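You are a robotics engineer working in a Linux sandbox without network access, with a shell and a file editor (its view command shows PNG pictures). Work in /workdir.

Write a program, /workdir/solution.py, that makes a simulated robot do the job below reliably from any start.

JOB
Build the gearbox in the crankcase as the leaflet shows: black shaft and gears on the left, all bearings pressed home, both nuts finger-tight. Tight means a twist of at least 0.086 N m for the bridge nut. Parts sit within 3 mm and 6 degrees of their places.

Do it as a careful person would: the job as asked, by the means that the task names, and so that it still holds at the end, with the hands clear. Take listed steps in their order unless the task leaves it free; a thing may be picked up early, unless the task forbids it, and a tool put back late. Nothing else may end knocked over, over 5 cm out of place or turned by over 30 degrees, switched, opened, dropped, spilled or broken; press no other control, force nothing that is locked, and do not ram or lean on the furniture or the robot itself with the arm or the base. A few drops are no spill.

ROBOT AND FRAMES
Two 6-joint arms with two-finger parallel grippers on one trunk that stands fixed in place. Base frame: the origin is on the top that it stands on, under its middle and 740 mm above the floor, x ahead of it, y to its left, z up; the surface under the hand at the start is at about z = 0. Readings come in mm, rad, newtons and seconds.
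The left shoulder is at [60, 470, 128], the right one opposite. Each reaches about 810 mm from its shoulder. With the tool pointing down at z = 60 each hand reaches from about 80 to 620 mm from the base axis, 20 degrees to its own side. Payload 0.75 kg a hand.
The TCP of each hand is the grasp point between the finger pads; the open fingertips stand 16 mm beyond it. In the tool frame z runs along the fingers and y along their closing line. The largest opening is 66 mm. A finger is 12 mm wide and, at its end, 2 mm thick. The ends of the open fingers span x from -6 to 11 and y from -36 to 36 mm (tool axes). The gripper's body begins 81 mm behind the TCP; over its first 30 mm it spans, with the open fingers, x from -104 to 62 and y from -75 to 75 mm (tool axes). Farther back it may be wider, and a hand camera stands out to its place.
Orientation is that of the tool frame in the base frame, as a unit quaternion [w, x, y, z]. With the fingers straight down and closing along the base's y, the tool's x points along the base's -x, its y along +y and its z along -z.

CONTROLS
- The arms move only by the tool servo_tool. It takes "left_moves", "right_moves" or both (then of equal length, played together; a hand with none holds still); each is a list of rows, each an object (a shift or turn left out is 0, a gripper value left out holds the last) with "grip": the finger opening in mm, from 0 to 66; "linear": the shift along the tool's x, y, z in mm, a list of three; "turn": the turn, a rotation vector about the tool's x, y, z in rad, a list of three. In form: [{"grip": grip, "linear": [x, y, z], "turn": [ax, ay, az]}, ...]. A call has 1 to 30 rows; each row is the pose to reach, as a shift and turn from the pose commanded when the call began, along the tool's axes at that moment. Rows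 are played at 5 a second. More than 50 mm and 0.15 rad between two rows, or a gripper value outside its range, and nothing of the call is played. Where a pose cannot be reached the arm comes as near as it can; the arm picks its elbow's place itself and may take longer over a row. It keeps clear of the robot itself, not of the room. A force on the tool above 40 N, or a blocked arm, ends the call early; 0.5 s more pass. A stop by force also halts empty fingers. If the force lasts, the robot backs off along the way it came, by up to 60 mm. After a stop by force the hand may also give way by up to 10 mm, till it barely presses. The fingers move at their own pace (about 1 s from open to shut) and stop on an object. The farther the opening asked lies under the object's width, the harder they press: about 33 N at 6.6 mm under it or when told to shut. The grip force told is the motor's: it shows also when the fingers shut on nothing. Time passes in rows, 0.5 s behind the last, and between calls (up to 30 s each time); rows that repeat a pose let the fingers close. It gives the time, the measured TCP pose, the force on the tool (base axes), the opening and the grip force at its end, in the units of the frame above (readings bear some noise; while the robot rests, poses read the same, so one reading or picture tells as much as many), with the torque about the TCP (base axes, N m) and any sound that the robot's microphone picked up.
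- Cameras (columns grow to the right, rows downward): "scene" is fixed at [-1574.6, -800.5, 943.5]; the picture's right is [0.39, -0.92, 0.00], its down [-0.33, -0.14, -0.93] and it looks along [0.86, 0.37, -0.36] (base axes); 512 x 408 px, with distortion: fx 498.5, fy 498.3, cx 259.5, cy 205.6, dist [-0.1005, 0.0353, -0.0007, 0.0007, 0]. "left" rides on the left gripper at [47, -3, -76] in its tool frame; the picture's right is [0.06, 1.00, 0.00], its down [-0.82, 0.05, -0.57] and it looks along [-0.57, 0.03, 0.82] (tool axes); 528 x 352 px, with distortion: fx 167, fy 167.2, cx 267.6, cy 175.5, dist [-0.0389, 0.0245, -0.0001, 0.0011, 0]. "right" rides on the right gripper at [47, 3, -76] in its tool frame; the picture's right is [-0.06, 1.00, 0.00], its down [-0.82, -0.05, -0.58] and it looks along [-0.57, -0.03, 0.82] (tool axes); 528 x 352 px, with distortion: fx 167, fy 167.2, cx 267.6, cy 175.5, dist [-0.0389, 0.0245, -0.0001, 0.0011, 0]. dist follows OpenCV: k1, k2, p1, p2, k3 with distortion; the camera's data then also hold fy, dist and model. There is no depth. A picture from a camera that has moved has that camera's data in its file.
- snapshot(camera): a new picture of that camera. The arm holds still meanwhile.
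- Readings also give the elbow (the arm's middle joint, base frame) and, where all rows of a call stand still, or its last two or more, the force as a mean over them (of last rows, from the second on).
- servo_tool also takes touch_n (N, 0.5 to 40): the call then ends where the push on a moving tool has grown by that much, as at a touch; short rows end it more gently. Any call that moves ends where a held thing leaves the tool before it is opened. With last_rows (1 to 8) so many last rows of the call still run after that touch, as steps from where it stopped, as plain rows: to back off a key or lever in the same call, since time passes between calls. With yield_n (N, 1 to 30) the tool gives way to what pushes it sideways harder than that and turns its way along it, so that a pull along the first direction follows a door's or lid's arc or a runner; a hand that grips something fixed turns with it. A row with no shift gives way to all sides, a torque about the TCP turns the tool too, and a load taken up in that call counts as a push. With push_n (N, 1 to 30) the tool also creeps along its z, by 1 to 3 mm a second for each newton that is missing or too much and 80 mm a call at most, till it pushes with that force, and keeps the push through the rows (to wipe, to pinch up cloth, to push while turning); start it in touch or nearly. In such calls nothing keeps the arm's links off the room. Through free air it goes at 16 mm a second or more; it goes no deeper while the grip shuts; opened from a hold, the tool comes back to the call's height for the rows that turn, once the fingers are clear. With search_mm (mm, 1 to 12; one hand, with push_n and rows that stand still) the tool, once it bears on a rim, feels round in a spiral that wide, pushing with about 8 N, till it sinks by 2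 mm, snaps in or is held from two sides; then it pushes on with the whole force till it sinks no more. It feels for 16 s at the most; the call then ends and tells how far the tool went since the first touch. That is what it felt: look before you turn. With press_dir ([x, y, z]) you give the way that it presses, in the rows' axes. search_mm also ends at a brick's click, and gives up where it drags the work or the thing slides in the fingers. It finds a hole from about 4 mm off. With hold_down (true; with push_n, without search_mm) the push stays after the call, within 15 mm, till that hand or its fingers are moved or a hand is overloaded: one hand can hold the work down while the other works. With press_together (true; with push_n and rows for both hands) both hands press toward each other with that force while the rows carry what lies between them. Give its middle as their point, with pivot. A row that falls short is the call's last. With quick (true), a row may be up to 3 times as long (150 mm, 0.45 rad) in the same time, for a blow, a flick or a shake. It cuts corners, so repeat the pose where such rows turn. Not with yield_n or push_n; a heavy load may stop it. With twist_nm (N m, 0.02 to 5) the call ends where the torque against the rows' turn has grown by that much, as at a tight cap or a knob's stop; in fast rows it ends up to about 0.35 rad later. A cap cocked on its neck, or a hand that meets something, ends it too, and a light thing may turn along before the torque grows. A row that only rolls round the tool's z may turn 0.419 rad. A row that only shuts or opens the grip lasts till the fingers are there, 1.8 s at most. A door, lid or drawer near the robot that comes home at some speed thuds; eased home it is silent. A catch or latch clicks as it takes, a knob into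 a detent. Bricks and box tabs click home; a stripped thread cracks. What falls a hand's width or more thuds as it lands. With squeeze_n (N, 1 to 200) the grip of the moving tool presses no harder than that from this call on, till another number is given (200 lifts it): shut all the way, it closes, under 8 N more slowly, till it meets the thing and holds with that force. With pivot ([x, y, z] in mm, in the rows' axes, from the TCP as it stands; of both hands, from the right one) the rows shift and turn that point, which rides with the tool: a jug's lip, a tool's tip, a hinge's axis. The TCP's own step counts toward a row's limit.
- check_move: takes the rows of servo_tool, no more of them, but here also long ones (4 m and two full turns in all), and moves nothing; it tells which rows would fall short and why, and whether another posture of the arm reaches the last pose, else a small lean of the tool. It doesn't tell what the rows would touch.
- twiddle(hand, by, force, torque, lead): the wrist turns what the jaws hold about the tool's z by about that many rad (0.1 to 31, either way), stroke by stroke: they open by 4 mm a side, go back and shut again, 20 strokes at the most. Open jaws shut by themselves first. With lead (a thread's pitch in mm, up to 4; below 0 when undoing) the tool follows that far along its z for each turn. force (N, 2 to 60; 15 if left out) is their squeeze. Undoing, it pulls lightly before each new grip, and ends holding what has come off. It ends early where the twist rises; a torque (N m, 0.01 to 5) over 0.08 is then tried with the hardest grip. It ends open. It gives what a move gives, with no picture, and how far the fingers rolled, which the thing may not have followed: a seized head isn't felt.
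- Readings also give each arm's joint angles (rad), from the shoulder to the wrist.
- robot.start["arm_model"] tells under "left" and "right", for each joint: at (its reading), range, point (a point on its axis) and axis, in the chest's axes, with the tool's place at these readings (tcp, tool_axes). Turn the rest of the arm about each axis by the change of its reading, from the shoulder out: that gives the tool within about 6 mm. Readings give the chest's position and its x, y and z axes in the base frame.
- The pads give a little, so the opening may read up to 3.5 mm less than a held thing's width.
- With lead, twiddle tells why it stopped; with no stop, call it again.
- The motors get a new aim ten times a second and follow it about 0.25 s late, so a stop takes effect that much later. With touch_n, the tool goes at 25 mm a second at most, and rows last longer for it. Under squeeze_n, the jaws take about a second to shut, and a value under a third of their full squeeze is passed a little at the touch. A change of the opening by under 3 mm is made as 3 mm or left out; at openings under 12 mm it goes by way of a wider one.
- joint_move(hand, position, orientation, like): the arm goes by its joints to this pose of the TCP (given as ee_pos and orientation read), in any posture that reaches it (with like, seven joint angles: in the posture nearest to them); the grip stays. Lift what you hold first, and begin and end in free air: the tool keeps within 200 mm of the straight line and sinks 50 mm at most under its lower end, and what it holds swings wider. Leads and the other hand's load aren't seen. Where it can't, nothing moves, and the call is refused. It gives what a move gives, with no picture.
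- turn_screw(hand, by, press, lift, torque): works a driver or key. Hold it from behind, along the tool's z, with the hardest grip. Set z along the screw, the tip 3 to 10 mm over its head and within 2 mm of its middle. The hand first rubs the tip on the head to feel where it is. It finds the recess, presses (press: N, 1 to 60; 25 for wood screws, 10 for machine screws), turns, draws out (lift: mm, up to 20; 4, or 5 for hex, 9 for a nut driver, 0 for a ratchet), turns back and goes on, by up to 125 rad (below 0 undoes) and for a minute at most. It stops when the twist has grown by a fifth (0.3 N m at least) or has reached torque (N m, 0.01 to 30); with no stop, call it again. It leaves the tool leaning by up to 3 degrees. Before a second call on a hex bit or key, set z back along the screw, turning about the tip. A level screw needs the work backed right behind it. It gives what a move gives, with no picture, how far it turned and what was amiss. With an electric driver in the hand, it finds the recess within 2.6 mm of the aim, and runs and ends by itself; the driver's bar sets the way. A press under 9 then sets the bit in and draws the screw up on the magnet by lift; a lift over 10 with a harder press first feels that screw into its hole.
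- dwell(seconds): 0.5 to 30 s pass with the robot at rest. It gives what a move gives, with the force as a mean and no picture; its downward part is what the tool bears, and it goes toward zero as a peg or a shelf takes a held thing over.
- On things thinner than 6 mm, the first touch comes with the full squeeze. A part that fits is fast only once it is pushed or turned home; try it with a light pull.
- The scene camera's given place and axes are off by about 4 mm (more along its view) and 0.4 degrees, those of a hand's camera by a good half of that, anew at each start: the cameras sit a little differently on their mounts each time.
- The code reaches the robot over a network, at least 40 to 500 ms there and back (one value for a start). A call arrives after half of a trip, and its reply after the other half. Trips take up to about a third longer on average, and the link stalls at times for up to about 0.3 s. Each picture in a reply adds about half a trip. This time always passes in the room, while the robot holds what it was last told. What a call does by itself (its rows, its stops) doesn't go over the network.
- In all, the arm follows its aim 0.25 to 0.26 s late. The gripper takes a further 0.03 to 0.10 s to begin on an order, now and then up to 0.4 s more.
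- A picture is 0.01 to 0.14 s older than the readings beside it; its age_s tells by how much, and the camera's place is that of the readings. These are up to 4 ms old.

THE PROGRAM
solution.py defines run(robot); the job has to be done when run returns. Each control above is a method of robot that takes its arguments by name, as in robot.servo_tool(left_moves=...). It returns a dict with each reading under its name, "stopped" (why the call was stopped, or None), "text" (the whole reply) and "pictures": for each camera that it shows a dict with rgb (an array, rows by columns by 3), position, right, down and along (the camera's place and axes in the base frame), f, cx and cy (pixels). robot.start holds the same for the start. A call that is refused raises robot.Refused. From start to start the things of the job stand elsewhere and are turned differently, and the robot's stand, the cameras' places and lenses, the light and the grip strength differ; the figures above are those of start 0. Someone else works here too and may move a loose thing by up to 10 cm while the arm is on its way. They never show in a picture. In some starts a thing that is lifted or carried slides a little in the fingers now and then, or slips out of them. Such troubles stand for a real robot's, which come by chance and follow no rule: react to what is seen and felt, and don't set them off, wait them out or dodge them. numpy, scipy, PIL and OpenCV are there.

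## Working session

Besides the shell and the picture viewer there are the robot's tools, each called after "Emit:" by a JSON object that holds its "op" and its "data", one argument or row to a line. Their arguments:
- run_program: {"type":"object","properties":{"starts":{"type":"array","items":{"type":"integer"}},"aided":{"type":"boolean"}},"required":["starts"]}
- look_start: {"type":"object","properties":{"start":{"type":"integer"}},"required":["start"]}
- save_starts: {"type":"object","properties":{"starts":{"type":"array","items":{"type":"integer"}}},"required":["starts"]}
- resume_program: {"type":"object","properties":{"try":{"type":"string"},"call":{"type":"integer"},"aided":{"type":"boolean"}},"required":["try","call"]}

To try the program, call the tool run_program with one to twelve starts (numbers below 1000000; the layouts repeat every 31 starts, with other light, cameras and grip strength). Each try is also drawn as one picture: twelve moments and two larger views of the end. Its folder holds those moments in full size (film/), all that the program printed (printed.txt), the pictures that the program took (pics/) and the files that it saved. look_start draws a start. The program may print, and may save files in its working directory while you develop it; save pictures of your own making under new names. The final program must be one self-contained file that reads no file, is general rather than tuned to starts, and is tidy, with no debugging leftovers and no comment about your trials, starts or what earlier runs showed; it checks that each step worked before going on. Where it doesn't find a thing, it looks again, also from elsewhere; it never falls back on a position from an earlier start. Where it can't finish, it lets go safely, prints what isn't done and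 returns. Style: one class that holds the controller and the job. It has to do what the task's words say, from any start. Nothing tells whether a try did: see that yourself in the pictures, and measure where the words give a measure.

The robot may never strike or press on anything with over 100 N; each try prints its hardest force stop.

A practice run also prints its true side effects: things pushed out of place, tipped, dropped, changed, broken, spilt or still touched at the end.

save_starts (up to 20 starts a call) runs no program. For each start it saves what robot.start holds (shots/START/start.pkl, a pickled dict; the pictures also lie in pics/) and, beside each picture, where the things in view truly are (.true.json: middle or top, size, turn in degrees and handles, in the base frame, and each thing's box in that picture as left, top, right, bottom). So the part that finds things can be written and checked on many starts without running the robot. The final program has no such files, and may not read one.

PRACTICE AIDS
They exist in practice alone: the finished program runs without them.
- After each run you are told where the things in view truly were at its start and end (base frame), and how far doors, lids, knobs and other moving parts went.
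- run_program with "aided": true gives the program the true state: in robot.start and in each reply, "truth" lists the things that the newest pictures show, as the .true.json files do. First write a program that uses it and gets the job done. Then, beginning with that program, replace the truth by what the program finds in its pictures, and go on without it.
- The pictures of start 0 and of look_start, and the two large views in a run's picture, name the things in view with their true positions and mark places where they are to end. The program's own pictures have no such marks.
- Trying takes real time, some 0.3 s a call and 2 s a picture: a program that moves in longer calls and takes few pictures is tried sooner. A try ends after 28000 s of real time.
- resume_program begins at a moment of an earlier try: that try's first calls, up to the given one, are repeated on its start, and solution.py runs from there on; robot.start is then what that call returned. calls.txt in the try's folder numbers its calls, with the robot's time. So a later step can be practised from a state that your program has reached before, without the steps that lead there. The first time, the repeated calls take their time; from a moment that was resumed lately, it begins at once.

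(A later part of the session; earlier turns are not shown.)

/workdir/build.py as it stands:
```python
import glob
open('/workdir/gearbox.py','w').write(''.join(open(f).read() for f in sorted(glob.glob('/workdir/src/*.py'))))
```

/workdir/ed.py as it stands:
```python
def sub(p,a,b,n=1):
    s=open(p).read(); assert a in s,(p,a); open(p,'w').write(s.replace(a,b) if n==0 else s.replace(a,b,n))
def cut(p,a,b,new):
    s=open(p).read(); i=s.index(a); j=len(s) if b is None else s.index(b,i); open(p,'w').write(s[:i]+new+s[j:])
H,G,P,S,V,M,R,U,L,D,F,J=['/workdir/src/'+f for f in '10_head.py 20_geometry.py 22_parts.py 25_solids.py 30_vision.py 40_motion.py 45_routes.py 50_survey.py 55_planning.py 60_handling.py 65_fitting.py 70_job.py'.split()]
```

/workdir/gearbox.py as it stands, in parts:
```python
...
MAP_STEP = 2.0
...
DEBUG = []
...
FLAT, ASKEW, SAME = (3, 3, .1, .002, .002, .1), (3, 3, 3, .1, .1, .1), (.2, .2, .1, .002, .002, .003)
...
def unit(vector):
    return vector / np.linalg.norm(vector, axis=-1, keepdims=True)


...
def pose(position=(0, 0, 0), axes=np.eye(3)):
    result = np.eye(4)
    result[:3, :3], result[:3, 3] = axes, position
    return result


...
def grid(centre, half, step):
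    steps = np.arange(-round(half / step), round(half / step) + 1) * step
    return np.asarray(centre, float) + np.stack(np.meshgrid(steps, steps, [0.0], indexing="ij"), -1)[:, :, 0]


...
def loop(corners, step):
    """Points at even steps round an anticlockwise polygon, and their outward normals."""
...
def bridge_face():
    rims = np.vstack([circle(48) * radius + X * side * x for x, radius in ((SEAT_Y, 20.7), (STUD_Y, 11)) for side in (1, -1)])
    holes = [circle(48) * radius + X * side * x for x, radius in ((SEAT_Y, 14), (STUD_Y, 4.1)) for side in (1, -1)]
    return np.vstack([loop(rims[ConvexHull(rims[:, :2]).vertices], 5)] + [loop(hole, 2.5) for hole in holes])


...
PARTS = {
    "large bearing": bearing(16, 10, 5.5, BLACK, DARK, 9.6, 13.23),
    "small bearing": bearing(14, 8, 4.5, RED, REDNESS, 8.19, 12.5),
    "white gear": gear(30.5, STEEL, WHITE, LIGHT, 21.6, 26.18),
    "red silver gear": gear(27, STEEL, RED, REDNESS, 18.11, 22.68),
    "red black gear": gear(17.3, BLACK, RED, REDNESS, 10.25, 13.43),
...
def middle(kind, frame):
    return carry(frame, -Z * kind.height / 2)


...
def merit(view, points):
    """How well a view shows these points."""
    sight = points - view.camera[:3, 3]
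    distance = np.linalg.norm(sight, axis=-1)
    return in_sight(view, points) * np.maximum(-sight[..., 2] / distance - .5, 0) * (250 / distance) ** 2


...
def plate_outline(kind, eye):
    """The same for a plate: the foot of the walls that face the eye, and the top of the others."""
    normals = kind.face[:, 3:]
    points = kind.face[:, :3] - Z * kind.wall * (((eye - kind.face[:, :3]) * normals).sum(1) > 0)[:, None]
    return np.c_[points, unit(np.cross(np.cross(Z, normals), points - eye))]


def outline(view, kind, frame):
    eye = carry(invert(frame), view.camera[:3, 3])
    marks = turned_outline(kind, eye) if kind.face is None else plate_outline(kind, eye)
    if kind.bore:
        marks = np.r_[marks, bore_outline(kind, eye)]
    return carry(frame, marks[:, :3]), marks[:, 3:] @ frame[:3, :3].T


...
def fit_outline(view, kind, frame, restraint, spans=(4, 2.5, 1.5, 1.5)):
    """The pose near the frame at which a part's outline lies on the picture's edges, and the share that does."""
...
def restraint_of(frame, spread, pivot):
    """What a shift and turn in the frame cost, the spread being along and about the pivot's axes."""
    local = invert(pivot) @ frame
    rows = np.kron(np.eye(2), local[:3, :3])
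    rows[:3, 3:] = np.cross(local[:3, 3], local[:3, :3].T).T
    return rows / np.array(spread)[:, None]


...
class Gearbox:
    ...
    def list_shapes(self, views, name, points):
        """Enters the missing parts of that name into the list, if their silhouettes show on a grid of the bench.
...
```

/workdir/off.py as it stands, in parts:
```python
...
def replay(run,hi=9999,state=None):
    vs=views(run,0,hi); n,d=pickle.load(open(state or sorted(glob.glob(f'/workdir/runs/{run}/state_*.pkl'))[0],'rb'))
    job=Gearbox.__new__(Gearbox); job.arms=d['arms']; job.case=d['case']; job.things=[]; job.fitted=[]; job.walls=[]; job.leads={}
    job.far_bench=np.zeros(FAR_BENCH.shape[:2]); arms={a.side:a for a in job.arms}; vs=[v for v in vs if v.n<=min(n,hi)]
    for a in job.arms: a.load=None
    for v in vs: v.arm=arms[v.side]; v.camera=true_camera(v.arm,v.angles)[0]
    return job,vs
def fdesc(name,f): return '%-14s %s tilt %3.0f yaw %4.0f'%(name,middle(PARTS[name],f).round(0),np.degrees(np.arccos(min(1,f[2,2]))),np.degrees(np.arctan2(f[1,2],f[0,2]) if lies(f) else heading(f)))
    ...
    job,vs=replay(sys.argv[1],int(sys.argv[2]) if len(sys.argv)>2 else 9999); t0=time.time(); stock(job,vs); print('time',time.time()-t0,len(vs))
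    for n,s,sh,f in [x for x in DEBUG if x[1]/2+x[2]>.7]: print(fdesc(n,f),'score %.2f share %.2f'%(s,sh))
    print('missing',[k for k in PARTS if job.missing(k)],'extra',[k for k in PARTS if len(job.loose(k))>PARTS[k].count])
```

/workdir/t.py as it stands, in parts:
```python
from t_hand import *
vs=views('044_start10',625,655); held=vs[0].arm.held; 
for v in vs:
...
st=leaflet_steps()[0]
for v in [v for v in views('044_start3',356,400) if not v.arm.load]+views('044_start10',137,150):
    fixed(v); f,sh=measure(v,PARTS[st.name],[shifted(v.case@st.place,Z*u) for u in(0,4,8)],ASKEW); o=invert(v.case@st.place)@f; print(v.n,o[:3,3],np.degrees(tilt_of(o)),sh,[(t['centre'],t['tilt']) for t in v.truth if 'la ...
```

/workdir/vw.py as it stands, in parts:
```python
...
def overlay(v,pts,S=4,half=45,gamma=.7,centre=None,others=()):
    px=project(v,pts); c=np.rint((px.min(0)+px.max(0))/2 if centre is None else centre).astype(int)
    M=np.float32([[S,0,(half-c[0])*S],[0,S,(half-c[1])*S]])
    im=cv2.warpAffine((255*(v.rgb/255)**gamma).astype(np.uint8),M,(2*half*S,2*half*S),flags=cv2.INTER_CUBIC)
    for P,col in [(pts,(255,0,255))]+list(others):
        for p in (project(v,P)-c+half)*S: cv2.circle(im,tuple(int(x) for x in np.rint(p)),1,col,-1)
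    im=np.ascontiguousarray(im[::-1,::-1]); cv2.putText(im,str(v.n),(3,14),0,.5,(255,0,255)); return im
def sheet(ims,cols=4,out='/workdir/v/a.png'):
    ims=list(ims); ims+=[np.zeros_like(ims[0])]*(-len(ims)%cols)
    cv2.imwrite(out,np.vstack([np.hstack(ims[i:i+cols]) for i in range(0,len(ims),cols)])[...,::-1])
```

```bash
cd /workdir; cat > t_board.py <<'E'
from off import *
import gearbox
for run,hi in (('044_start3',86),('044_start10',9999)):
    job,vs=replay(run,hi)
    bench=grid((350,0,0),760,MAP_STEP); DEBUG.clear()
    job.list_shapes(vs,'board',bench[np.abs(bench[:,0,0]-350)<330])
    for n,s,sh,f in DEBUG: print(fdesc(n,f),'score %.2f share %.2f'%(s,sh))
    print([t for t in vs[0].truth if 'board' in t['name']])
    n,s,sh,f=DEBUG[0]; kind=PARTS['board']
    cl=sorted(vs,key=lambda v:-merit(v,middle(kind,f)))[:4]
    ims=[]
    for v in cl:
        g,share=fit_outline(v,kind,f,restraint_of(f,FLAT,pose(f[:3,3])))
        print(v.n,share,g[:3,3]); ims.append(overlay(v,outline(v,kind,g)[0],S=2,half=80))
    sheet(ims,out='v/%s.png'%run)
E
python3 t_board.py; python3 -c "
import cv2,numpy as np
cv2.imwrite('/workdir/v/a.png',np.vstack([cv2.imread('/workdir/v/044_start3.png'),cv2.imread('/workdir/v/044_start10.png')]))"
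```

```text
board          [410. 315.   8.] tilt   0 yaw   82 score 0.63 share 0.00
board          [410. 313.   8.] tilt   0 yaw   90 score 0.61 share 0.00
board          [406. 314.   8.] tilt   0 yaw   75 score 0.53 share 0.00
board          [404. 316.   8.] tilt   0 yaw   68 score 0.47 share 0.00
board          [412. 314.   8.] tilt   0 yaw   97 score 0.44 share 0.00
board          [404. 317.   8.] tilt   0 yaw   60 score 0.43 share 0.00
[]
30 0.25975610788275555 [409.95 316.05  16.  ]
28 0.201219520190867 [409.73 315.3   16.  ]
8 0.22500000894069672 [409.95 314.74  16.  ]
12 0.19565218168756238 [410.01 314.63  16.  ]
board          [410. 263.   8.] tilt   0 yaw   90 score 0.84 share 0.00
board          [409. 263.   8.] tilt   0 yaw   82 score 0.68 share 0.00
board          [409. 262.   8.] tilt   0 yaw   97 score 0.57 share 0.00
board          [404. 264.   8.] tilt   0 yaw   75 score 0.55 share 0.00
board          [403. 265.   8.] tilt   0 yaw   68 score 0.48 share 0.00
board          [410. 292.   8.] tilt   0 yaw   97 score 0.46 share 0.00
[]
26 0.2743902548057277 [409.93 262.25  16.  ]
28 0.25609757115201254 [409.92 261.59  16.  ]
24 0.27115385692853194 [409.29 261.99  16.  ]
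10 0.29047620201867724 [410.04 265.06  16.  ]
```

View /workdir/v/a.png

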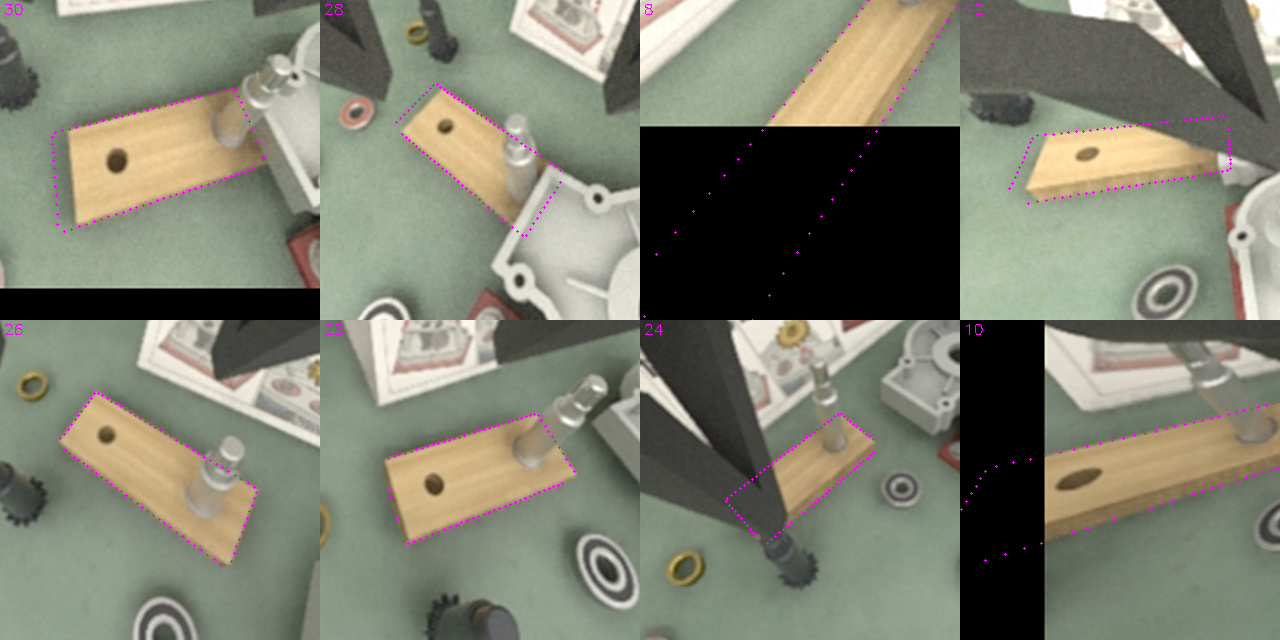

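```bash
cd /workdir; python3 - <<'E'
from ed import *
sub(V,"return np.c_[points, unit(np.cross(np.cross(Z, normals), points - eye))]","return np.c_[points, unit(np.cross(np.cross(normals, Z), points - eye))]")
sub(P,"[loop(hole, 2.5) for hole in holes]","[loop(hole[::-1], 2.5) for hole in holes]")
E
python3 build.py; (python3 off.py 044_start3 86 > v/o1.txt &) ; python3 off.py 044_start10 > v/o2.txt; sleep 5; cat v/o1.txt v/o2.txt
```

```text
time 52.198505878448486 38
board          [410. 320.   8.] tilt   0 yaw   86 score 0.63 share 0.84
board          [410. 320.   8.] tilt   0 yaw   86 score 0.61 share 0.84
board          [410. 308.   8.] tilt   0 yaw   86 score 0.53 share 0.89
board          [410. 320.   8.] tilt   0 yaw   86 score 0.44 share 0.85
bridge         [ 429. -110.    5.] tilt   0 yaw   87 score 0.64 share 1.00
bridge         [ 429. -110.    5.] tilt   0 yaw   87 score 0.60 share 1.00
bridge         [429. -69.   5.] tilt   0 yaw   95 score 0.48 share 0.54
bridge         [ 427. -152.    5.] tilt   0 yaw   86 score 0.47 share 0.54
bridge         [ 430. -152.    5.] tilt   0 yaw   96 score 0.47 share 0.66
sprocket       [ 339. -111.    6.] tilt   0 yaw    5 score 0.90 share 0.88
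main shaft     [469. 392.  42.] tilt   0 yaw   -0 score 0.53 share 0.88
output shaft   [407. 272.  56.] tilt   0 yaw   -0 score 0.65 share 0.77
output shaft   [407. 272.  56.] tilt   0 yaw   -0 score 0.57 share 0.76
output shaft   [407. 272.  56.] tilt   0 yaw   -0 score 0.54 share 0.80
spacer         [477. 436.   4.] tilt   0 yaw   -0 score 0.81 share 0.92
spacer         [184. 425.   4.] tilt   0 yaw    0 score 0.75 share 0.74
nut            [ 416. -261.    5.] tilt   0 yaw    0 score 1.01 share 0.86
nut            [ 296. -176.    5.] tilt   0 yaw    0 score 0.95 share 0.94
nut            [107.   8.   5.] tilt   0 yaw    0 score 0.65 share 0.60
missing ['yellow silver gear'] extra []
time 48.71707582473755 36
board          [410. 265.   8.] tilt   0 yaw   89 score 0.84 share 0.87
board          [410. 265.   8.] tilt   0 yaw   89 score 0.68 share 0.85
board          [410. 265.   8.] tilt   0 yaw   89 score 0.57 share 0.86
board          [410. 265.   8.] tilt   0 yaw   89 score 0.55 share 0.85
board          [410. 293.   8.] tilt   0 yaw   90 score 0.46 share 0.73
bridge         [ 546. -193.    5.] tilt   0 yaw  166 score 0.63 share 1.00
bridge         [ 547. -193.    5.] tilt   0 yaw  166 score 0.58 share 1.00
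bridge         [ 507. -185.    5.] tilt   0 yaw   -6 score 0.44 share 0.50
sprocket       [ 376. -410.    6.] tilt   0 yaw   -3 score 0.86 share 0.98
main shaft     [351. 317.  42.] tilt   0 yaw    0 score 0.58 share 0.86
output shaft   [409. 227.  56.] tilt   0 yaw   -0 score 0.65 share 0.89
output shaft   [409. 226.  56.] tilt   0 yaw    0 score 0.63 share 0.90
spacer         [414. 373.   4.] tilt   0 yaw    0 score 0.90 share 1.00
spacer         [198. 505.   4.] tilt   0 yaw   -0 score 0.75 share 0.75
nut            [ 343. -203.    5.] tilt   0 yaw    0 score 0.93 share 0.98
nut            [ 284. -365.    5.] tilt   0 yaw    0 score 0.87 share 0.90
nut            [486. 764.   5.] tilt   0 yaw    0 score 0.53 share 0.46
missing [] extra []
```

```bash
cd /workdir; cat solution.py
```

```text
import sys; sys.path.insert(0,'/workdir')
from dev import *
def run(robot): go(robot)
```

Emit:
{"op": "run_program", "data": {
  "starts": [2,3,10,14,5,0,4,7],
  "aided": true
}}

```text
start 2: the program ran to its end; ended at 2288 s after 1149 calls; force stops 0; side effects: none; picture: runs/045_start2/film.png
truly, at the start (base frame, mm): main shaft middle [565.0, 411.0, 42.0], turned -143.0 degrees; output shaft middle [412.0, 331.0, 56.0], turned -88.0 degrees; white ringed silver gear middle [234.0, -130.0, 6.0], turned -73.0 degrees; red ringed black gear middle [171.0, 328.0, 6.0], turned 68.0 degrees; red ringed silver gear middle [335.0, -2.0, 6.0], turned -151.0 degrees; yellow ringed black gear middle [112.0, 337.0, 6.0], turned 1.0 degrees; yellow ringed silver gear middle [128.0, -18.0, 6.0], turned 145.0 degrees; blue ringed black gear middle [178.0, 167.0, 6.0], turned -73.0 degrees; blue ringed silver gear middle [255.0, -239.0, 6.0], turned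 -49.0 degrees; brass spacer middle [412.0, 465.0, 4.0], turned 101.0 degrees; brass spacer middle [361.0, 470.0, 4.0], turned 2.0 degrees; bearing bridge middle [441.0, -205.0, 5.0], turned 39.0 degrees; front sprocket middle [144.0, -260.0, 6.0], turned 107.0 degrees; large bearing middle [253.0, 312.0, 5.0], turned 114.0 degrees; large bearing middle [332.0, 329.0, 5.0], turned -164.0 degrees; small bearing middle [317.0, 417.0, 4.0], turned -158.0 degrees
truly, at the end (base frame, mm): main shaft middle [224.0, 160.0, 52.0], turned 105.0 degrees; output shaft middle [276.0, 129.0, 81.0], turned -121.0 degrees; white ringed silver gear middle [276.0, 129.0, 50.0], turned -77.0 degrees; red ringed silver gear middle [276.0, 129.0, 62.0], turned -128.0 degrees; yellow ringed black gear middle [112.0, 337.0, 6.0], turned 1.0 degrees; yellow ringed silver gear middle [128.0, -18.0, 6.0], turned 145.0 degrees; blue ringed black gear middle [178.0, 167.0, 6.0], turned -73.0 degrees; blue ringed silver gear middle [255.0, -239.0, 6.0], turned -49.0 degrees; brass spacer middle [412.0, 465.0, 4.0], turned 101.0 degrees; brass spacer middle [361.0, 470.0, 4.0], turned 2.0 degrees; bearing bridge middle [441.0, -205.0, 5.0], turned 39.0 degrees; front sprocket middle [144.0, -260.0, 6.0], turned 107.0 degrees; small bearing middle [317.0, 417.0, 4.0], turned -158.0 degrees; bridge nut middle [328.0, -180.0, 5.0], turned 19.0 degrees; small bearing middle [384.0, 594.0, 4.0], turned -82.0 degrees; bridge nut middle [337.0, -345.0, 5.0], turned 28.0 degrees
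Trying again: the white gear was missed.
Trying again: the red black gear slipped out of the fingers.
Trying again: the red black gear does not show in its place.
Trying again: the red black gear was not found.
Trying again: the red black gear was not found.
Trying again: the red black gear was not found.
Trying again: the red black gear was not found.
Trying again: the red black gear was not found.
Trying again: the red black gear was not found.
Not fitted: red black gear, yellow silver gear, yellow black gear, blue silver gear, blue black gear, spacer, spacer, bridge, small bearing, small bearing, nut, nut, sprocket.

start 3: the program ran to its end; ended at 3205 s after 1229 calls; force stops 0; side effects: none; picture: runs/045_start3/film.png
truly, at the start (base frame, mm): main shaft middle [464.0, 393.0, 42.0], turned -98.0 degrees; output shaft middle [403.0, 274.0, 56.0], turned -94.0 degrees; white ringed silver gear middle [224.0, -123.0, 6.0], turned -91.0 degrees; red ringed black gear middle [196.0, 369.0, 6.0], turned 77.0 degrees; red ringed silver gear middle [282.0, -13.0, 6.0], turned -23.0 degrees; yellow ringed black gear middle [267.0, 516.0, 6.0], turned -18.0 degrees; yellow ringed silver gear middle [107.0, 12.0, 6.0], turned -33.0 degrees; blue ringed black gear middle [223.0, 300.0, 6.0], turned -108.0 degrees; blue ringed silver gear middle [209.0, -231.0, 6.0], turned -103.0 degrees; brass spacer middle [182.0, 427.0, 4.0], turned 9.0 degrees; brass spacer middle [472.0, 437.0, 4.0], turned 19.0 degrees; bearing bridge middle [425.0, -109.0, 5.0], turned -93.0 degrees; front sprocket middle [335.0, -106.0, 6.0], turned 88.0 degrees; large bearing middle [298.0, 299.0, 5.0], turned 152.0 degrees; large bearing middle [322.0, 425.0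, 5.0], turned 115.0 degrees; small bearing middle [380.0, 419.0, 4.0], turned -9.0 degrees
truly, at the end (base frame, mm): main shaft middle [276.0, 170.0, 73.0], turned 137.0 degrees; output shaft middle [276.0, 129.0, 80.0], turned -98.0 degrees; white ringed silver gear middle [276.0, 129.0, 49.0], turned -78.0 degrees; red ringed silver gear middle [276.0, 129.0, 61.0], turned -27.0 degrees; yellow ringed silver gear middle [276.0, 129.0, 73.0], turned -64.0 degrees; blue ringed black gear middle [276.0, 170.0, 85.0], turned -93.0 degrees; blue ringed silver gear middle [276.0, 129.0, 85.0], turned -42.0 degrees; bearing bridge middle [276.0, 150.0, 105.0], turned -90.0 degrees; front sprocket middle [276.0, 129.0, 118.0], turned 138.0 degrees; small bearing middle [276.0, 170.0, 108.0], turned -37.0 degrees; bridge nut middle [276.0, 68.0, 115.0], turned -33.0 degrees; shaft board middle [405.0, 309.0, 8.0], turned -94.0 degrees; box of nitrile gloves middle [656.0, -380.0, 33.0], turned -95.0 degrees; leaflet middle [589.0, 140.0, 133.0], turned -97.0 degrees
Trying again: the yellow silver gear is not where it was.
Trying again: the spacer is not where it was.
Trying again: the nut does not tighten.
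Trying again: the nut does not tighten.
Trying again: the nut does not tighten.
Trying again: the nut does not tighten.
Trying again: the nut does not tighten.
The gearbox is built.

start 10: the program ran to its end; ended at 2032 s after 808 calls; force stops 0; side effects: none; picture: runs/045_start10/film.png
truly, at the start (base frame, mm): main shaft middle [354.0, 311.0, 42.0], turned 119.0 degrees; output shaft middle [412.0, 221.0, 56.0], turned -92.0 degrees; white ringed silver gear middle [219.0, -167.0, 6.0], turned -88.0 degrees; red ringed black gear middle [204.0, 312.0, 6.0], turned 91.0 degrees; red ringed silver gear middle [401.0, -78.0, 6.0], turned -102.0 degrees; yellow ringed black gear middle [131.0, 308.0, 6.0], turned 60.0 degrees; yellow ringed silver gear middle [86.0, -167.0, 6.0], turned -108.0 degrees; blue ringed black gear middle [135.0, 206.0, 6.0], turned -47.0 degrees; blue ringed silver gear middle [147.0, -255.0, 6.0], turned -17.0 degrees; brass spacer middle [420.0, 367.0, 4.0], turned 89.0 degrees; brass spacer middle [208.0, 503.0, 4.0], turned 165.0 degrees; bearing bridge middle [541.0, -202.0, 5.0], turned 165.0 degrees; front sprocket middle [368.0, -415.0, 6.0], turned -142.0 degrees; large bearing middle [345.0, 212.0, 5.0], turned -71.0 degrees; large bearing middle [256.0, 221.0, 5.0], turned 83.0 degrees; small bearing middle [292.0, 371.0, 4.0], turned -73.0 degrees
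truly, at the end (base frame, mm): main shaft middle [276.0, 71.0, 73.0], turned 46.0 degrees; output shaft middle [276.0, 29.0, 80.0], turned -120.0 degrees; white ringed silver gear middle [276.0, 29.0, 49.0], turned -82.0 degrees; red ringed silver gear middle [276.0, 29.0, 61.0], turned -43.0 degrees; yellow ringed silver gear middle [276.0, 29.0, 73.0], turned -152.0 degrees; blue ringed black gear middle [276.0, 70.0, 85.0], turned -75.0 degrees; blue ringed silver gear middle [276.0, 29.0, 85.0], turned -59.0 degrees; bearing bridge middle [276.0, 50.0, 105.0], turned -90.0 degrees; front sprocket middle [276.0, 29.0, 118.0], turned -63.0 degrees; small bearing middle [276.0, 71.0, 108.0], turned -102.0 degrees; bridge nut middle [276.0, -32.0, 115.0], turned -113.0 degrees; bridge nut middle [276.0, 132.0, 115.0], turned 81.0 degrees; shaft board middle [413.0, 256.0, 8.0], turned -93.0 degrees; box of nitrile gloves middle [656.0, -480.0, 33.0], turned -95.0 degrees; leaflet middle [582.0, 96.0, 133.0], turned -88.0 degrees
Trying again: the large bearing is not where it was.
Trying again: the spacer is not where it was.
Trying again: the right arm is at the end of its reach.
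Trying again: the right arm is at the end of its reach.
The gearbox is built.

start 14: the program ran to its end; ended at 2355 s after 883 calls; force stops 0; side effects: none; picture: runs/045_start14/film.png
truly, at the start (base frame, mm): main shaft middle [458.0, 136.0, 42.0], turned -152.0 degrees; output shaft middle [406.0, 35.0, 56.0], turned -90.0 degrees; white ringed silver gear middle [91.0, -311.0, 6.0], turned -103.0 degrees; red ringed black gear middle [244.0, 16.0, 6.0], turned -74.0 degrees; red ringed silver gear middle [297.0, -295.0, 6.0], turned 49.0 degrees; yellow ringed black gear middle [156.0, 198.0, 6.0], turned 27.0 degrees; yellow ringed silver gear middle [89.0, -182.0, 6.0], turned -163.0 degrees; blue ringed black gear middle [163.0, -2.0, 6.0], turned -61.0 degrees; blue ringed silver gear middle [190.0, -354.0, 6.0], turned 34.0 degrees; brass spacer middle [445.0, -29.0, 4.0], turned -43.0 degrees; bearing bridge middle [157.0, -640.0, 5.0], turned 161.0 degrees; front sprocket middle [407.0, -417.0, 6.0], turned -122.0 degrees; large bearing middle [333.0, -19.0, 5.0], turned -83.0 degrees; large bearing middle [283.0, 83.0, 5.0], turned 22.0 degrees; small bearing middle [313.0, 141.0, 4.0], turned -81.0 degrees; bridge nut middle [385.0, -333.0, 5.0], turned 109.0 degrees
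truly, at the end (base frame, mm): main shaft middle [276.0, -129.0, 73.0], turned 164.0 degrees; output shaft middle [276.0, -170.0, 80.0], turned -180.0 degrees; white ringed silver gear middle [276.0, -171.0, 49.0], turned -100.0 degrees; red ringed silver gear middle [276.0, -171.0, 61.0], turned 20.0 degrees; yellow ringed silver gear middle [276.0, -170.0, 73.0], turned 167.0 degrees; blue ringed silver gear middle [276.0, -170.0, 85.0], turned 82.0 degrees; brass spacer middle [276.0, -171.0, 95.0], turned -56.0 degrees; bearing bridge middle [276.0, -150.0, 105.0], turned -90.0 degrees; front sprocket middle [276.0, -171.0, 118.0], turned 0.0 degrees; bridge nut middle [276.0, -68.0, 115.0], turned 142.0 degrees; small bearing middle [276.0, -129.0, 108.0], turned 156.0 degrees; bridge nut middle [276.0, -232.0, 115.0], turned -105.0 degrees; leaflet middle [609.0, -185.0, 133.0], turned -89.0 degrees; shaft board middle [405.0, 69.0, 8.0], turned -91.0 degrees
The gearbox is built.

start 5: the program ran to its end; ended at 2598 s after 1059 calls; force stops 0; side effects: none; picture: runs/045_start5/film.png
truly, at the start (base frame, mm): main shaft middle [384.0, 158.0, 42.0], turned 69.0 degrees; output shaft middle [456.0, 80.0, 56.0], turned -87.0 degrees; white ringed silver gear middle [205.0, -308.0, 6.0], turned 95.0 degrees; red ringed black gear middle [138.0, 224.0, 6.0], turned 93.0 degrees; red ringed silver gear middle [396.0, -57.0, 6.0], turned -143.0 degrees; yellow ringed black gear middle [207.0, 370.0, 6.0], turned 73.0 degrees; yellow ringed silver gear middle [176.0, -193.0, 6.0], turned 164.0 degrees; blue ringed silver gear middle [41.0, -175.0, 6.0], turned -56.0 degrees; brass spacer middle [243.0, 497.0, 4.0], turned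 29.0 degrees; brass spacer middle [399.0, 212.0, 4.0], turned 97.0 degrees; bearing bridge middle [441.0, -299.0, 5.0], turned 91.0 degrees; front sprocket middle [323.0, -447.0, 6.0], turned -155.0 degrees; large bearing middle [209.0, 146.0, 5.0], turned -86.0 degrees; large bearing middle [271.0, 192.0, 5.0], turned -66.0 degrees; small bearing middle [397.0, 285.0, 4.0], turned -125.0 degrees; bridge nut middle [315.0, -253.0, 5.0], turned 15.0 degrees
truly, at the end (base frame, mm): main shaft middle [276.0, 21.0, 73.0], turned 65.0 degrees; output shaft middle [276.0, -21.0, 80.0], turned -160.0 degrees; white ringed silver gear middle [276.0, -21.0, 49.0], turned 139.0 degrees; red ringed silver gear middle [276.0, -21.0, 61.0], turned 171.0 degrees; yellow ringed silver gear middle [276.0, -21.0, 73.0], turned 147.0 degrees; blue ringed silver gear middle [276.0, -21.0, 85.0], turned -66.0 degrees; bearing bridge middle [276.0, 0.0, 105.0], turned 90.0 degrees; front sprocket middle [276.0, -21.0, 118.0], turned -97.0 degrees; small bearing middle [276.0, -21.0, 108.0], turned -154.0 degrees; bridge nut middle [276.0, 82.0, 115.0], turned 22.0 degrees; small bearing middle [276.0, 20.0, 108.0], turned 148.0 degrees; bridge nut middle [276.0, -82.0, 115.0], turned -30.0 degrees; box of nitrile gloves middle [656.0, -530.0, 33.0], turned -95.0 degrees; shaft board middle [454.0, 116.0, 8.0], turned -87.0 degrees
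Trying again: the large bearing has stuck on its way in.
Trying again: the nut does not tighten.
Trying again: the nut does not tighten.
The gearbox is built.

start 0: the program ran to its end; ended at 3114 s after 1237 calls; force stops 0; side effects: none; picture: runs/045_start0/film.png
truly, at the start (base frame, mm): main shaft middle [478.0, 319.0, 11.0], turned -140.0 degrees; output shaft middle [383.0, 286.0, 56.0], turned -110.0 degrees; white ringed silver gear middle [237.0, -201.0, 6.0], turned -66.0 degrees; red ringed black gear middle [101.0, 276.0, 6.0], turned -24.0 degrees; red ringed silver gear middle [332.0, -123.0, 6.0], turned 61.0 degrees; yellow ringed black gear middle [173.0, 338.0, 6.0], turned -66.0 degrees; yellow ringed silver gear middle [109.0, -86.0, 6.0], turned 36.0 degrees; blue ringed black gear middle [180.0, 157.0, 6.0], turned -98.0 degrees; blue ringed silver gear middle [131.0, -212.0, 6.0], turned 152.0 degrees; brass spacer middle [445.0, 445.0, 4.0], turned 50.0 degrees; bearing bridge middle [453.0, -185.0, 5.0], turned -56.0 degrees; front sprocket middle [220.0, -433.0, 6.0], turned -29.0 degrees; large bearing middle [315.0, 194.0, 5.0], turned -180.0 degrees; large bearing middle [302.0, 271.0, 5.0], turned -106.0 degrees; small bearing middle [243.0, 305.0, 4.0], turned 94.0 degrees; bridge nut middle [332.0, -279.0, 5.0], turned -106.0 degrees
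truly, at the end (base frame, mm): main shaft middle [276.0, 71.0, 73.0], turned -125.0 degrees; output shaft middle [276.0, 29.0, 80.0], turned 113.0 degrees; white ringed silver gear middle [276.0, 29.0, 49.0], turned -32.0 degrees; red ringed silver gear middle [276.0, 29.0, 61.0], turned 58.0 degrees; yellow ringed silver gear middle [276.0, 29.0, 73.0], turned 46.0 degrees; blue ringed black gear middle [276.0, 71.0, 85.0], turned -154.0 degrees; blue ringed silver gear middle [276.0, 30.0, 85.0], turned 132.0 degrees; bearing bridge middle [276.0, 50.0, 105.0], turned -90.0 degrees; front sprocket middle [276.0, 29.0, 118.0], turned 176.0 degrees; bridge nut middle [276.0, -32.0, 115.0], turned -94.0 degrees; small bearing middle [276.0, 71.0, 108.0], turned -96.0 degrees; bridge nut middle [276.0, 132.0, 115.0], turned -96.0 degrees; shaft board middle [393.0, 318.0, 8.0], turned -111.0 degrees; box of nitrile gloves middle [656.0, -480.0, 33.0], turned -95.0 degrees; leaflet middle [616.0, 138.0, 133.0], turned -87.0 degrees
Trying again: the yellow silver gear slipped out of the fingers.
Trying again: the spacer is not where it was.
Trying again: the nut does not tighten.
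Trying again: the nut does not tighten.
Trying again: the nut does not tighten.
The gearbox is built.

start 4: the program ran to its end; ended at 615 s after 219 calls; force stops 0; side effects: none; picture: runs/045_start4/film.png
truly, at the start (base frame, mm): main shaft middle [342.0, 293.0, 17.0], turned -79.0 degrees; output shaft middle [434.0, 242.0, 56.0], turned -84.0 degrees; white ringed silver gear middle [138.0, -14.0, 6.0], turned -20.0 degrees; red ringed black gear middle [150.0, 351.0, 6.0], turned 170.0 degrees; red ringed silver gear middle [425.0, -40.0, 6.0], turned -31.0 degrees; yellow ringed black gear middle [197.0, 580.0, 6.0], turned 93.0 degrees; yellow ringed silver gear middle [338.0, -6.0, 6.0], turned -87.0 degrees; blue ringed black gear middle [85.0, 265.0, 6.0], turned -136.0 degrees; blue ringed silver gear middle [224.0, -66.0, 6.0], turned -77.0 degrees; brass spacer middle [336.0, 641.0, 4.0], turned -102.0 degrees; bearing bridge middle [503.0, -238.0, 5.0], turned 119.0 degrees; front sprocket middle [145.0, 91.0, 6.0], turned -103.0 degrees; large bearing middle [316.0, 294.0, 5.0], turned -122.0 degrees; large bearing middle [292.0, 360.0, 5.0], turned 144.0 degrees; small bearing middle [290.0, 431.0, 4.0], turned 55.0 degrees; bridge nut middle [278.0, -156.0, 5.0], turned 166.0 degrees
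truly, at the end (base frame, mm): main shaft middle [342.0, 293.0, 17.0], turned -79.0 degrees; output shaft middle [434.0, 242.0, 56.0], turned -84.0 degrees; white ringed silver gear middle [138.0, -14.0, 6.0], turned -20.0 degrees; red ringed black gear middle [150.0, 351.0, 6.0], turned 170.0 degrees; red ringed silver gear middle [425.0, -40.0, 6.0], turned -31.0 degrees; yellow ringed silver gear middle [338.0, -6.0, 6.0], turned -87.0 degrees; blue ringed black gear middle [85.0, 265.0, 6.0], turned -136.0 degrees; blue ringed silver gear middle [224.0, -66.0, 6.0], turned -77.0 degrees; bearing bridge middle [503.0, -238.0, 5.0], turned 119.0 degrees; front sprocket middle [145.0, 91.0, 6.0], turned -103.0 degrees; large bearing middle [316.0, 294.0, 5.0], turned -122.0 degrees; bridge nut middle [278.0, -156.0, 5.0], turned 166.0 degrees; bridge nut middle [331.0, -251.0, 5.0], turned -87.0 degrees; shaft board middle [430.0, 276.0, 8.0], turned -84.0 degrees; box of nitrile gloves middle [656.0, -380.0, 33.0], turned -95.0 degrees; leaflet middle [598.0, 147.0, 133.0], turned -86.0 degrees
Trying again: the output shaft cannot be reached.
Trying again: the output shaft cannot be reached.
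Trying again: the output shaft cannot be reached.
Trying again: the output shaft cannot be reached.
Trying again: the output shaft cannot be reached.
Trying again: the output shaft cannot be reached.
Trying again: the output shaft cannot be reached.
Trying again: the output shaft cannot be reached.
Trying again: the main shaft cannot be reached.
Trying again: the main shaft cannot be reached.
Trying again: the main shaft cannot be reached.
Trying again: the main shaft cannot be reached.
Trying again: the main shaft cannot be reached.
Trying again: the main shaft cannot be reached.
Trying again: the main shaft cannot be reached.
Trying again: the main shaft cannot be reached.
Trying again: the large bearing is not where it was.
Trying again: the large bearing is not where it was.
Trying again: the large bearing is not where it was.
Trying again: the large bearing is not where it was.
Trying again: the large bearing is not where it was.
Trying again: the large bearing is not where it was.
Trying again: the large bearing is not where it was.
Trying again: the large bearing is not where it was.
Not fitted: large bearing, output shaft, main shaft, white gear, red silver gear, red black gear, yellow silver gear, yellow black gear, blue silver gear, blue black gear, spacer, spacer, bridge, small bearing, small bearing, nut, nut, sprocket.

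start 7: the program ran to its end; ended at 3439 s after 1734 calls; force stops 0; side effects: none; picture: runs/045_start7/film.png
truly, at the start (base frame, mm): main shaft middle [427.0, 387.0, 49.0], turned -109.0 degrees; output shaft middle [405.0, 320.0, 56.0], turned -109.0 degrees; white ringed silver gear middle [255.0, -113.0, 6.0], turned -100.0 degrees; red ringed black gear middle [235.0, 356.0, 6.0], turned 57.0 degrees; red ringed silver gear middle [439.0, 14.0, 6.0], turned 131.0 degrees; yellow ringed black gear middle [251.0, 546.0, 6.0], turned 176.0 degrees; yellow ringed silver gear middle [212.0, -13.0, 6.0], turned -67.0 degrees; blue ringed black gear middle [121.0, 296.0, 6.0], turned -53.0 degrees; blue ringed silver gear middle [167.0, -174.0, 6.0], turned -172.0 degrees; brass spacer middle [477.0, 503.0, 4.0], turned 61.0 degrees; bearing bridge middle [220.0, -355.0, 5.0], turned -176.0 degrees; front sprocket middle [541.0, -181.0, 6.0], turned -100.0 degrees; large bearing middle [308.0, 330.0, 5.0], turned -32.0 degrees; large bearing middle [265.0, 419.0, 5.0], turned -112.0 degrees; small bearing middle [321.0, 455.0, 4.0], turned 3.0 degrees; bridge nut middle [372.0, -176.0, 5.0], turned 149.0 degrees
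truly, at the end (base frame, mm): main shaft middle [276.0, 171.0, 73.0], turned 172.0 degrees; output shaft middle [276.0, 130.0, 80.0], turned -164.0 degrees; white ringed silver gear middle [276.0, 130.0, 49.0], turned -81.0 degrees; red ringed silver gear middle [276.0, 130.0, 61.0], turned 116.0 degrees; yellow ringed silver gear middle [276.0, 129.0, 73.0], turned -40.0 degrees; blue ringed black gear middle [276.0, 171.0, 85.0], turned -23.0 degrees; blue ringed silver gear middle [276.0, 130.0, 85.0], turned -128.0 degrees; brass spacer middle [435.0, 252.0, 4.0], turned 10.0 degrees; brass spacer middle [276.0, 130.0, 95.0], turned 1.0 degrees; bearing bridge middle [220.0, -355.0, 5.0], turned -176.0 degrees; front sprocket middle [541.0, -181.0, 6.0], turned -100.0 degrees; small bearing middle [321.0, 455.0, 4.0], turned 3.0 degrees; bridge nut middle [372.0, -176.0, 5.0], turned 149.0 degrees; small bearing middle [441.0, 640.0, 4.0], turned -158.0 degrees; bridge nut middle [309.0, -247.0, 5.0], turned -117.0 degrees; shaft board middle [415.0, 354.0, 8.0], turned -109.0 degrees
Trying again: the large bearing has stuck on its way in.
Trying again: the spacer was not found.
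Trying again: the spacer was not found.
Trying again: the spacer was not found.
Trying again: the spacer was not found.
Trying again: the spacer was not found.
Trying again: the spacer was not found.
Trying again: the spacer was not found.
Trying again: the spacer was not found.
Not fitted: spacer, bridge, small bearing, small bearing, nut, nut, sprocket.
```

```bash
cd /workdir; grep -v "look_at" runs/045_start2/log.txt | cut -c1-220 | sed -n '24,140p' | head -120
```

```text
84 t=207 OK clear_fallen output shaft -21 cpu 0 
84 STATE ('clear_fallen', 'main shaft', 21) t=207
84 t=207 BEGIN clear_fallen main shaft 21
84 t=207 OK clear_fallen main shaft 21 cpu 0 
84 STATE ('fit', 'large bearing', -21) t=207
84 t=207 BEGIN fit large bearing -21
84 t=207 take left large bearing [331.3 323.5   5. ] tilt 0 yaw -0 grip yaw -0.52 lean 0.00
93 t=250   width 30.5
95 t=254   held [0.1 0.5 1. ] [0.1 1.6 0. ] mid [  1.2 -20.   59.7] [([253.0, 312.0, 5.0], 0, 114.0), ([278.0, 130.0, 59.0], 1, 152.0)]
100 t=259   sink to 8.2 of 2.1 [ 0.4 -0.4 12.5] [-0.6 -1.5]
102 t=261   held [-0.1 -0.   0.1] [ 0.6 -1.3 -0. ] mid [ -2.1 -21.5  54.4] [([253.0, 312.0, 5.0], 0, 114.0), ([274.0, 129.0, 54.0], 2, 151.0)]
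108 t=267   sink to 2.6 of 2.1 [ 2.2 -0.8  2.9] [0.9 0.3]
109 t=267   held [-0.   0.   0.1] [ 0.3 -0.3 -0. ] mid [ -0.2 -20.6  37.5] [([253.0, 312.0, 5.0], 0, 114.0), ([276.0, 130.0, 37.0], 2, 151.0)]
112 t=270   inspect (array([-0.1, -0.4,  1.1]), 'tilt 1')
120 t=281   push left 35 snapped True at 15
122 t=283   inspect (array([-0.4, -0.4, -0.3]), 'tilt 2')
122 t=283 OK fit large bearing -21 cpu 1 [([253.0, 312.0, 5.0], 0, 114.0), ([276.0, 129.0, 35.0], 0, 151.0)]
122 STATE ('fit', 'large bearing', 21) t=283
122 t=283 BEGIN fit large bearing 21
122 t=283 take left large bearing [251.9 308.2   5. ] tilt 0 yaw -0 grip yaw 1.05 lean 0.00
130 t=297   width 30.7
132 t=301   held [0.5 0.1 0.2] [ 0.  -0.7  0. ] mid [-1.6 20.8 60.1] [([274.0, 170.0, 60.0], 1, 143.0), ([276.0, 129.0, 35.0], 0, 151.0)]
138 t=308   sink to 4.9 of 2.5 [-1.6  2.2  8.3] [ 0.1 -0.4]
140 t=309   held [-0.4  0.  -0.1] [0.2 4.5 0. ] mid [ 0.4 21.7 56.5] [([276.0, 171.0, 57.0], 6, 143.0), ([276.0, 129.0, 35.0], 0, 151.0)]
146 t=316   sink to 3.3 of 3.0 [-0.8  1.   4.6] [0.3 0. ]
147 t=316   held [ 0.1 -0.  -0.1] [ 0.2 -0.2 -0. ] mid [ 0.2 21.3 38.5] [([276.0, 171.0, 39.0], 0, 143.0), ([276.0, 129.0, 35.0], 0, 151.0)]
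150 t=319   inspect (array([ 0.6, -0.1,  0.6]), 'tilt 1')
158 t=330   push left 35 snapped True at 15
160 t=331   inspect (array([ 0.5, -0.2, -0.9]), 'tilt 1')
160 t=331 OK fit large bearing 21 cpu 1 [([276.0, 171.0, 35.0], 0, 142.0), ([276.0, 129.0, 35.0], 0, 151.0)]
160 STATE ('fit', 'output shaft', -21) t=331
160 t=331 BEGIN fit output shaft -21
160 t=331 take left output shaft [412.2 324.1  56. ] tilt 0 yaw 0 grip yaw -0.79 lean 0.15
171 t=350   width 16.1
173 t=352   held [0.6 0.2 0. ] [ 0.1 -0.6 -0. ] mid [ -0.8 -17.9 109.7] [([276.0, 132.0, 109.0], 1, -119.0)]
180 t=360   sink to 1.2 of 0.5 [ 2.3 -1.2  7.1] [0.7 0.1]
183 t=364   inspect (array([ 0. , -0.1, -0.3]), 'tilt 0')
183 t=364 OK fit output shaft -21 cpu 2 [([276.0, 129.0, 80.0], 0, -119.0)]
183 STATE ('fit', 'main shaft', 21) t=364
183 t=364 BEGIN fit main shaft 21
183 t=364 take left main shaft [566.6 401.4  41.5] tilt 0 yaw 0 grip yaw 2.09 lean -0.80
193 t=384   width 16.1
196 t=394   held [-6.5 -0.5 -5. ] [-0.7 10.4 -0.5] mid [  3.5  23.7 100.1] [([277.0, 173.0, 100.0], 2, 112.0)]
201 t=400   sink to 9.1 of 0.5 [-1.9  3.3 11.5] [-1.7  0.3]
203 t=401   held [ 0.7 -0.   0.5] [-0.  -2.8  0. ] mid [-0.3 22.1 88.5] [([272.0, 171.0, 88.0], 11, 112.0)]
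208 t=406   sink to 9.3 of 0.5 [-0.5  4.   8.2] [-0.4 -1. ]
210 t=408   held [-15.   -0.5   1.2] [-0.5 14.9  0. ] mid [ 0.3 19.6 83.2] [([273.0, 169.0, 91.0], 10, 113.0)]
217 t=416   sink to 0.4 of 0.5 [ 1.5 -1.7  2.8] [-0.5 -0.4]
220 t=420   inspect None
223 t=424   inspect None
226 t=428   inspect None
229 t=434   inspect (array([-0., -0., -0.]), 'tilt 0')
229 t=434 OK fit main shaft 21 cpu 3 [([228.0, 161.0, 52.0], 84, 103.0)]
229 STATE ('fit', 'white gear', -21) t=434
229 t=434 BEGIN fit white gear -21
229 t=434 take left white gear [ 225.8 -134.2    6. ] tilt 0 yaw 0 grip yaw -1.31 lean 0.45
238 t=450 FAILURE the white gear was missed [([197.0, -156.0, 6.0], 0, -73.0)]
238 t=450 BEGIN fit white gear -21
241 t=459 take left white gear [ 188.2 -160.1    6.1] tilt 0 yaw 0 grip yaw -1.31 lean 0.45
251 t=478   width 60.5
253 t=482   held [ 0.4 -0.2 -0.7] [ 0.3 -0.4 -0.1] mid [ -3.1 -19.1 152. ] [([273.0, 131.0, 152.0], 2, -74.0)]
269 t=499   sink to 0.4 of 0.5 [1.3 0.6 1.1] [ 0.4 -0.5]
270 t=499   held [-0.1 -0.1  0.3] [-0.1 -0.1  0. ] mid [ -0.6 -21.   49.5] [([276.0, 129.0, 50.0], 0, -74.0)]
273 t=504   inspect (array([-0.1,  0. , -0.3]), 'tilt 1')
273 t=504 OK fit white gear -21 cpu 1 [([276.0, 129.0, 49.0], 0, -74.0)]
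273 STATE ('fit', 'red silver gear', -21) t=504
273 t=504 BEGIN fit red silver gear -21
273 t=504 take left red silver gear [328.4  -7.6   6. ] tilt 0 yaw 0 grip yaw -1.57 lean 0.00
280 t=515   width 53.3
282 t=518   held [0.5 0.  0.1] [ 0.2  0.4 -0. ] mid [  1.  -19.2 152. ] [([277.0, 131.0, 152.0], 1, -122.0)]
291 t=528   sink to 43.2 of 0.5 [ 3.2 -3.5 11.9] [ 1.4 -1.8]
293 t=530   held [ 6.1 -0.   3.7] [-0.2 -7.8 -0. ] mid [ -4.4 -13.5 106.3] [([271.0, 136.0, 107.0], 7, -121.0)]
306 t=543   sink to 0.7 of 0.5 [ 1.3 -0.4  4.4] [ 0.7 -0.2]
307 t=543   held [0.1 0.1 0. ] [-0.   0.1  0. ] mid [ -0.4 -20.8  62. ] [([276.0, 129.0, 62.0], 1, -121.0)]
310 t=548   inspect (array([-0.4, -0.2,  0.5]), 'tilt 1')
310 t=548 OK fit red silver gear -21 cpu 1 [([276.0, 129.0, 62.0], 0, -121.0)]
310 STATE ('fit', 'red black gear', 21) t=548
310 t=548 BEGIN fit red black gear 21
310 t=548 take left red black gear [170.8 324.2   6. ] tilt 0 yaw 0 grip yaw -0.26 lean 0.00
317 t=560   width 26.9
318 STOPPED servo_tool stopped in row 1 (left hand): the held thing left the tool; the commanded pose is now the measured one
318 t=560 FAILURE the red black gear slipped out of the fingers [([177.0, 332.0, 6.0], 0, 65.0)]
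318 t=560 BEGIN fit red black gear 21
321 t=564   inspect None
324 t=568   inspect None
327 t=573   inspect None
331 t=582 take left red black gear [177.1 328.6   6. ] tilt 0 yaw -0 grip yaw -0.26 lean 0.00
338 t=594   width 33.4
340 t=598   held [ 0.4  0.1 -0.5] [-0.  -0.8 -0. ] mid [ -2.6  21.1 129.2] [([273.0, 171.0, 129.0], 1, -10.0)]
353 t=612   sink to 7.2 of 0.5 [1.1 1.7 8.3] [1.9 1. ]
357 t=616   sink to 2.2 of 0.5 [ 1.3 -1.2  3.1] [0.7 0.2]
358 t=616   held [ 0.9  0.  -0.3] [ 0.2 -6.2  0. ] mid [ 0.5 20.7 63.7] [([276.0, 171.0, 63.0], 7, -5.0)]
361 t=620   inspect None
364 t=623   inspect None
367 t=626   inspect None
370 t=632   inspect None
370 t=632 FAILURE the red black gear does not show in its place [([281.0, 178.0, 46.0], 0, -14.0)]
370 t=632 BEGIN fit red black gear 21
373 t=636   inspect None
376 t=639   inspect None
379 t=645   inspect None
499 t=908 FAILURE the red black gear was not found [([281.0, 178.0, 46.0], 0, -14.0)]
499 t=908 BEGIN fit red black gear 21
503 t=915   inspect None
506 t=918   inspect None
509 t=924   inspect None
628 t=1179 FAILURE the red black gear was not found [([281.0, 178.0, 46.0], 0, -14.0)]
628 t=1179 BEGIN fit red black gear 21
632 t=1186   inspect None
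635 t=1189   inspect None
638 t=1195   inspect None
757 t=1452 FAILURE the red black gear was not found [([281.0, 178.0, 46.0], 0, -14.0)]
757 t=1452 BEGIN fit red black gear 21
761 t=1459   inspect None
764 t=1462   inspect None
767 t=1468   inspect None
886 t=1725 FAILURE the red black gear was not found [([281.0, 178.0, 46.0], 0, -14.0)]
```

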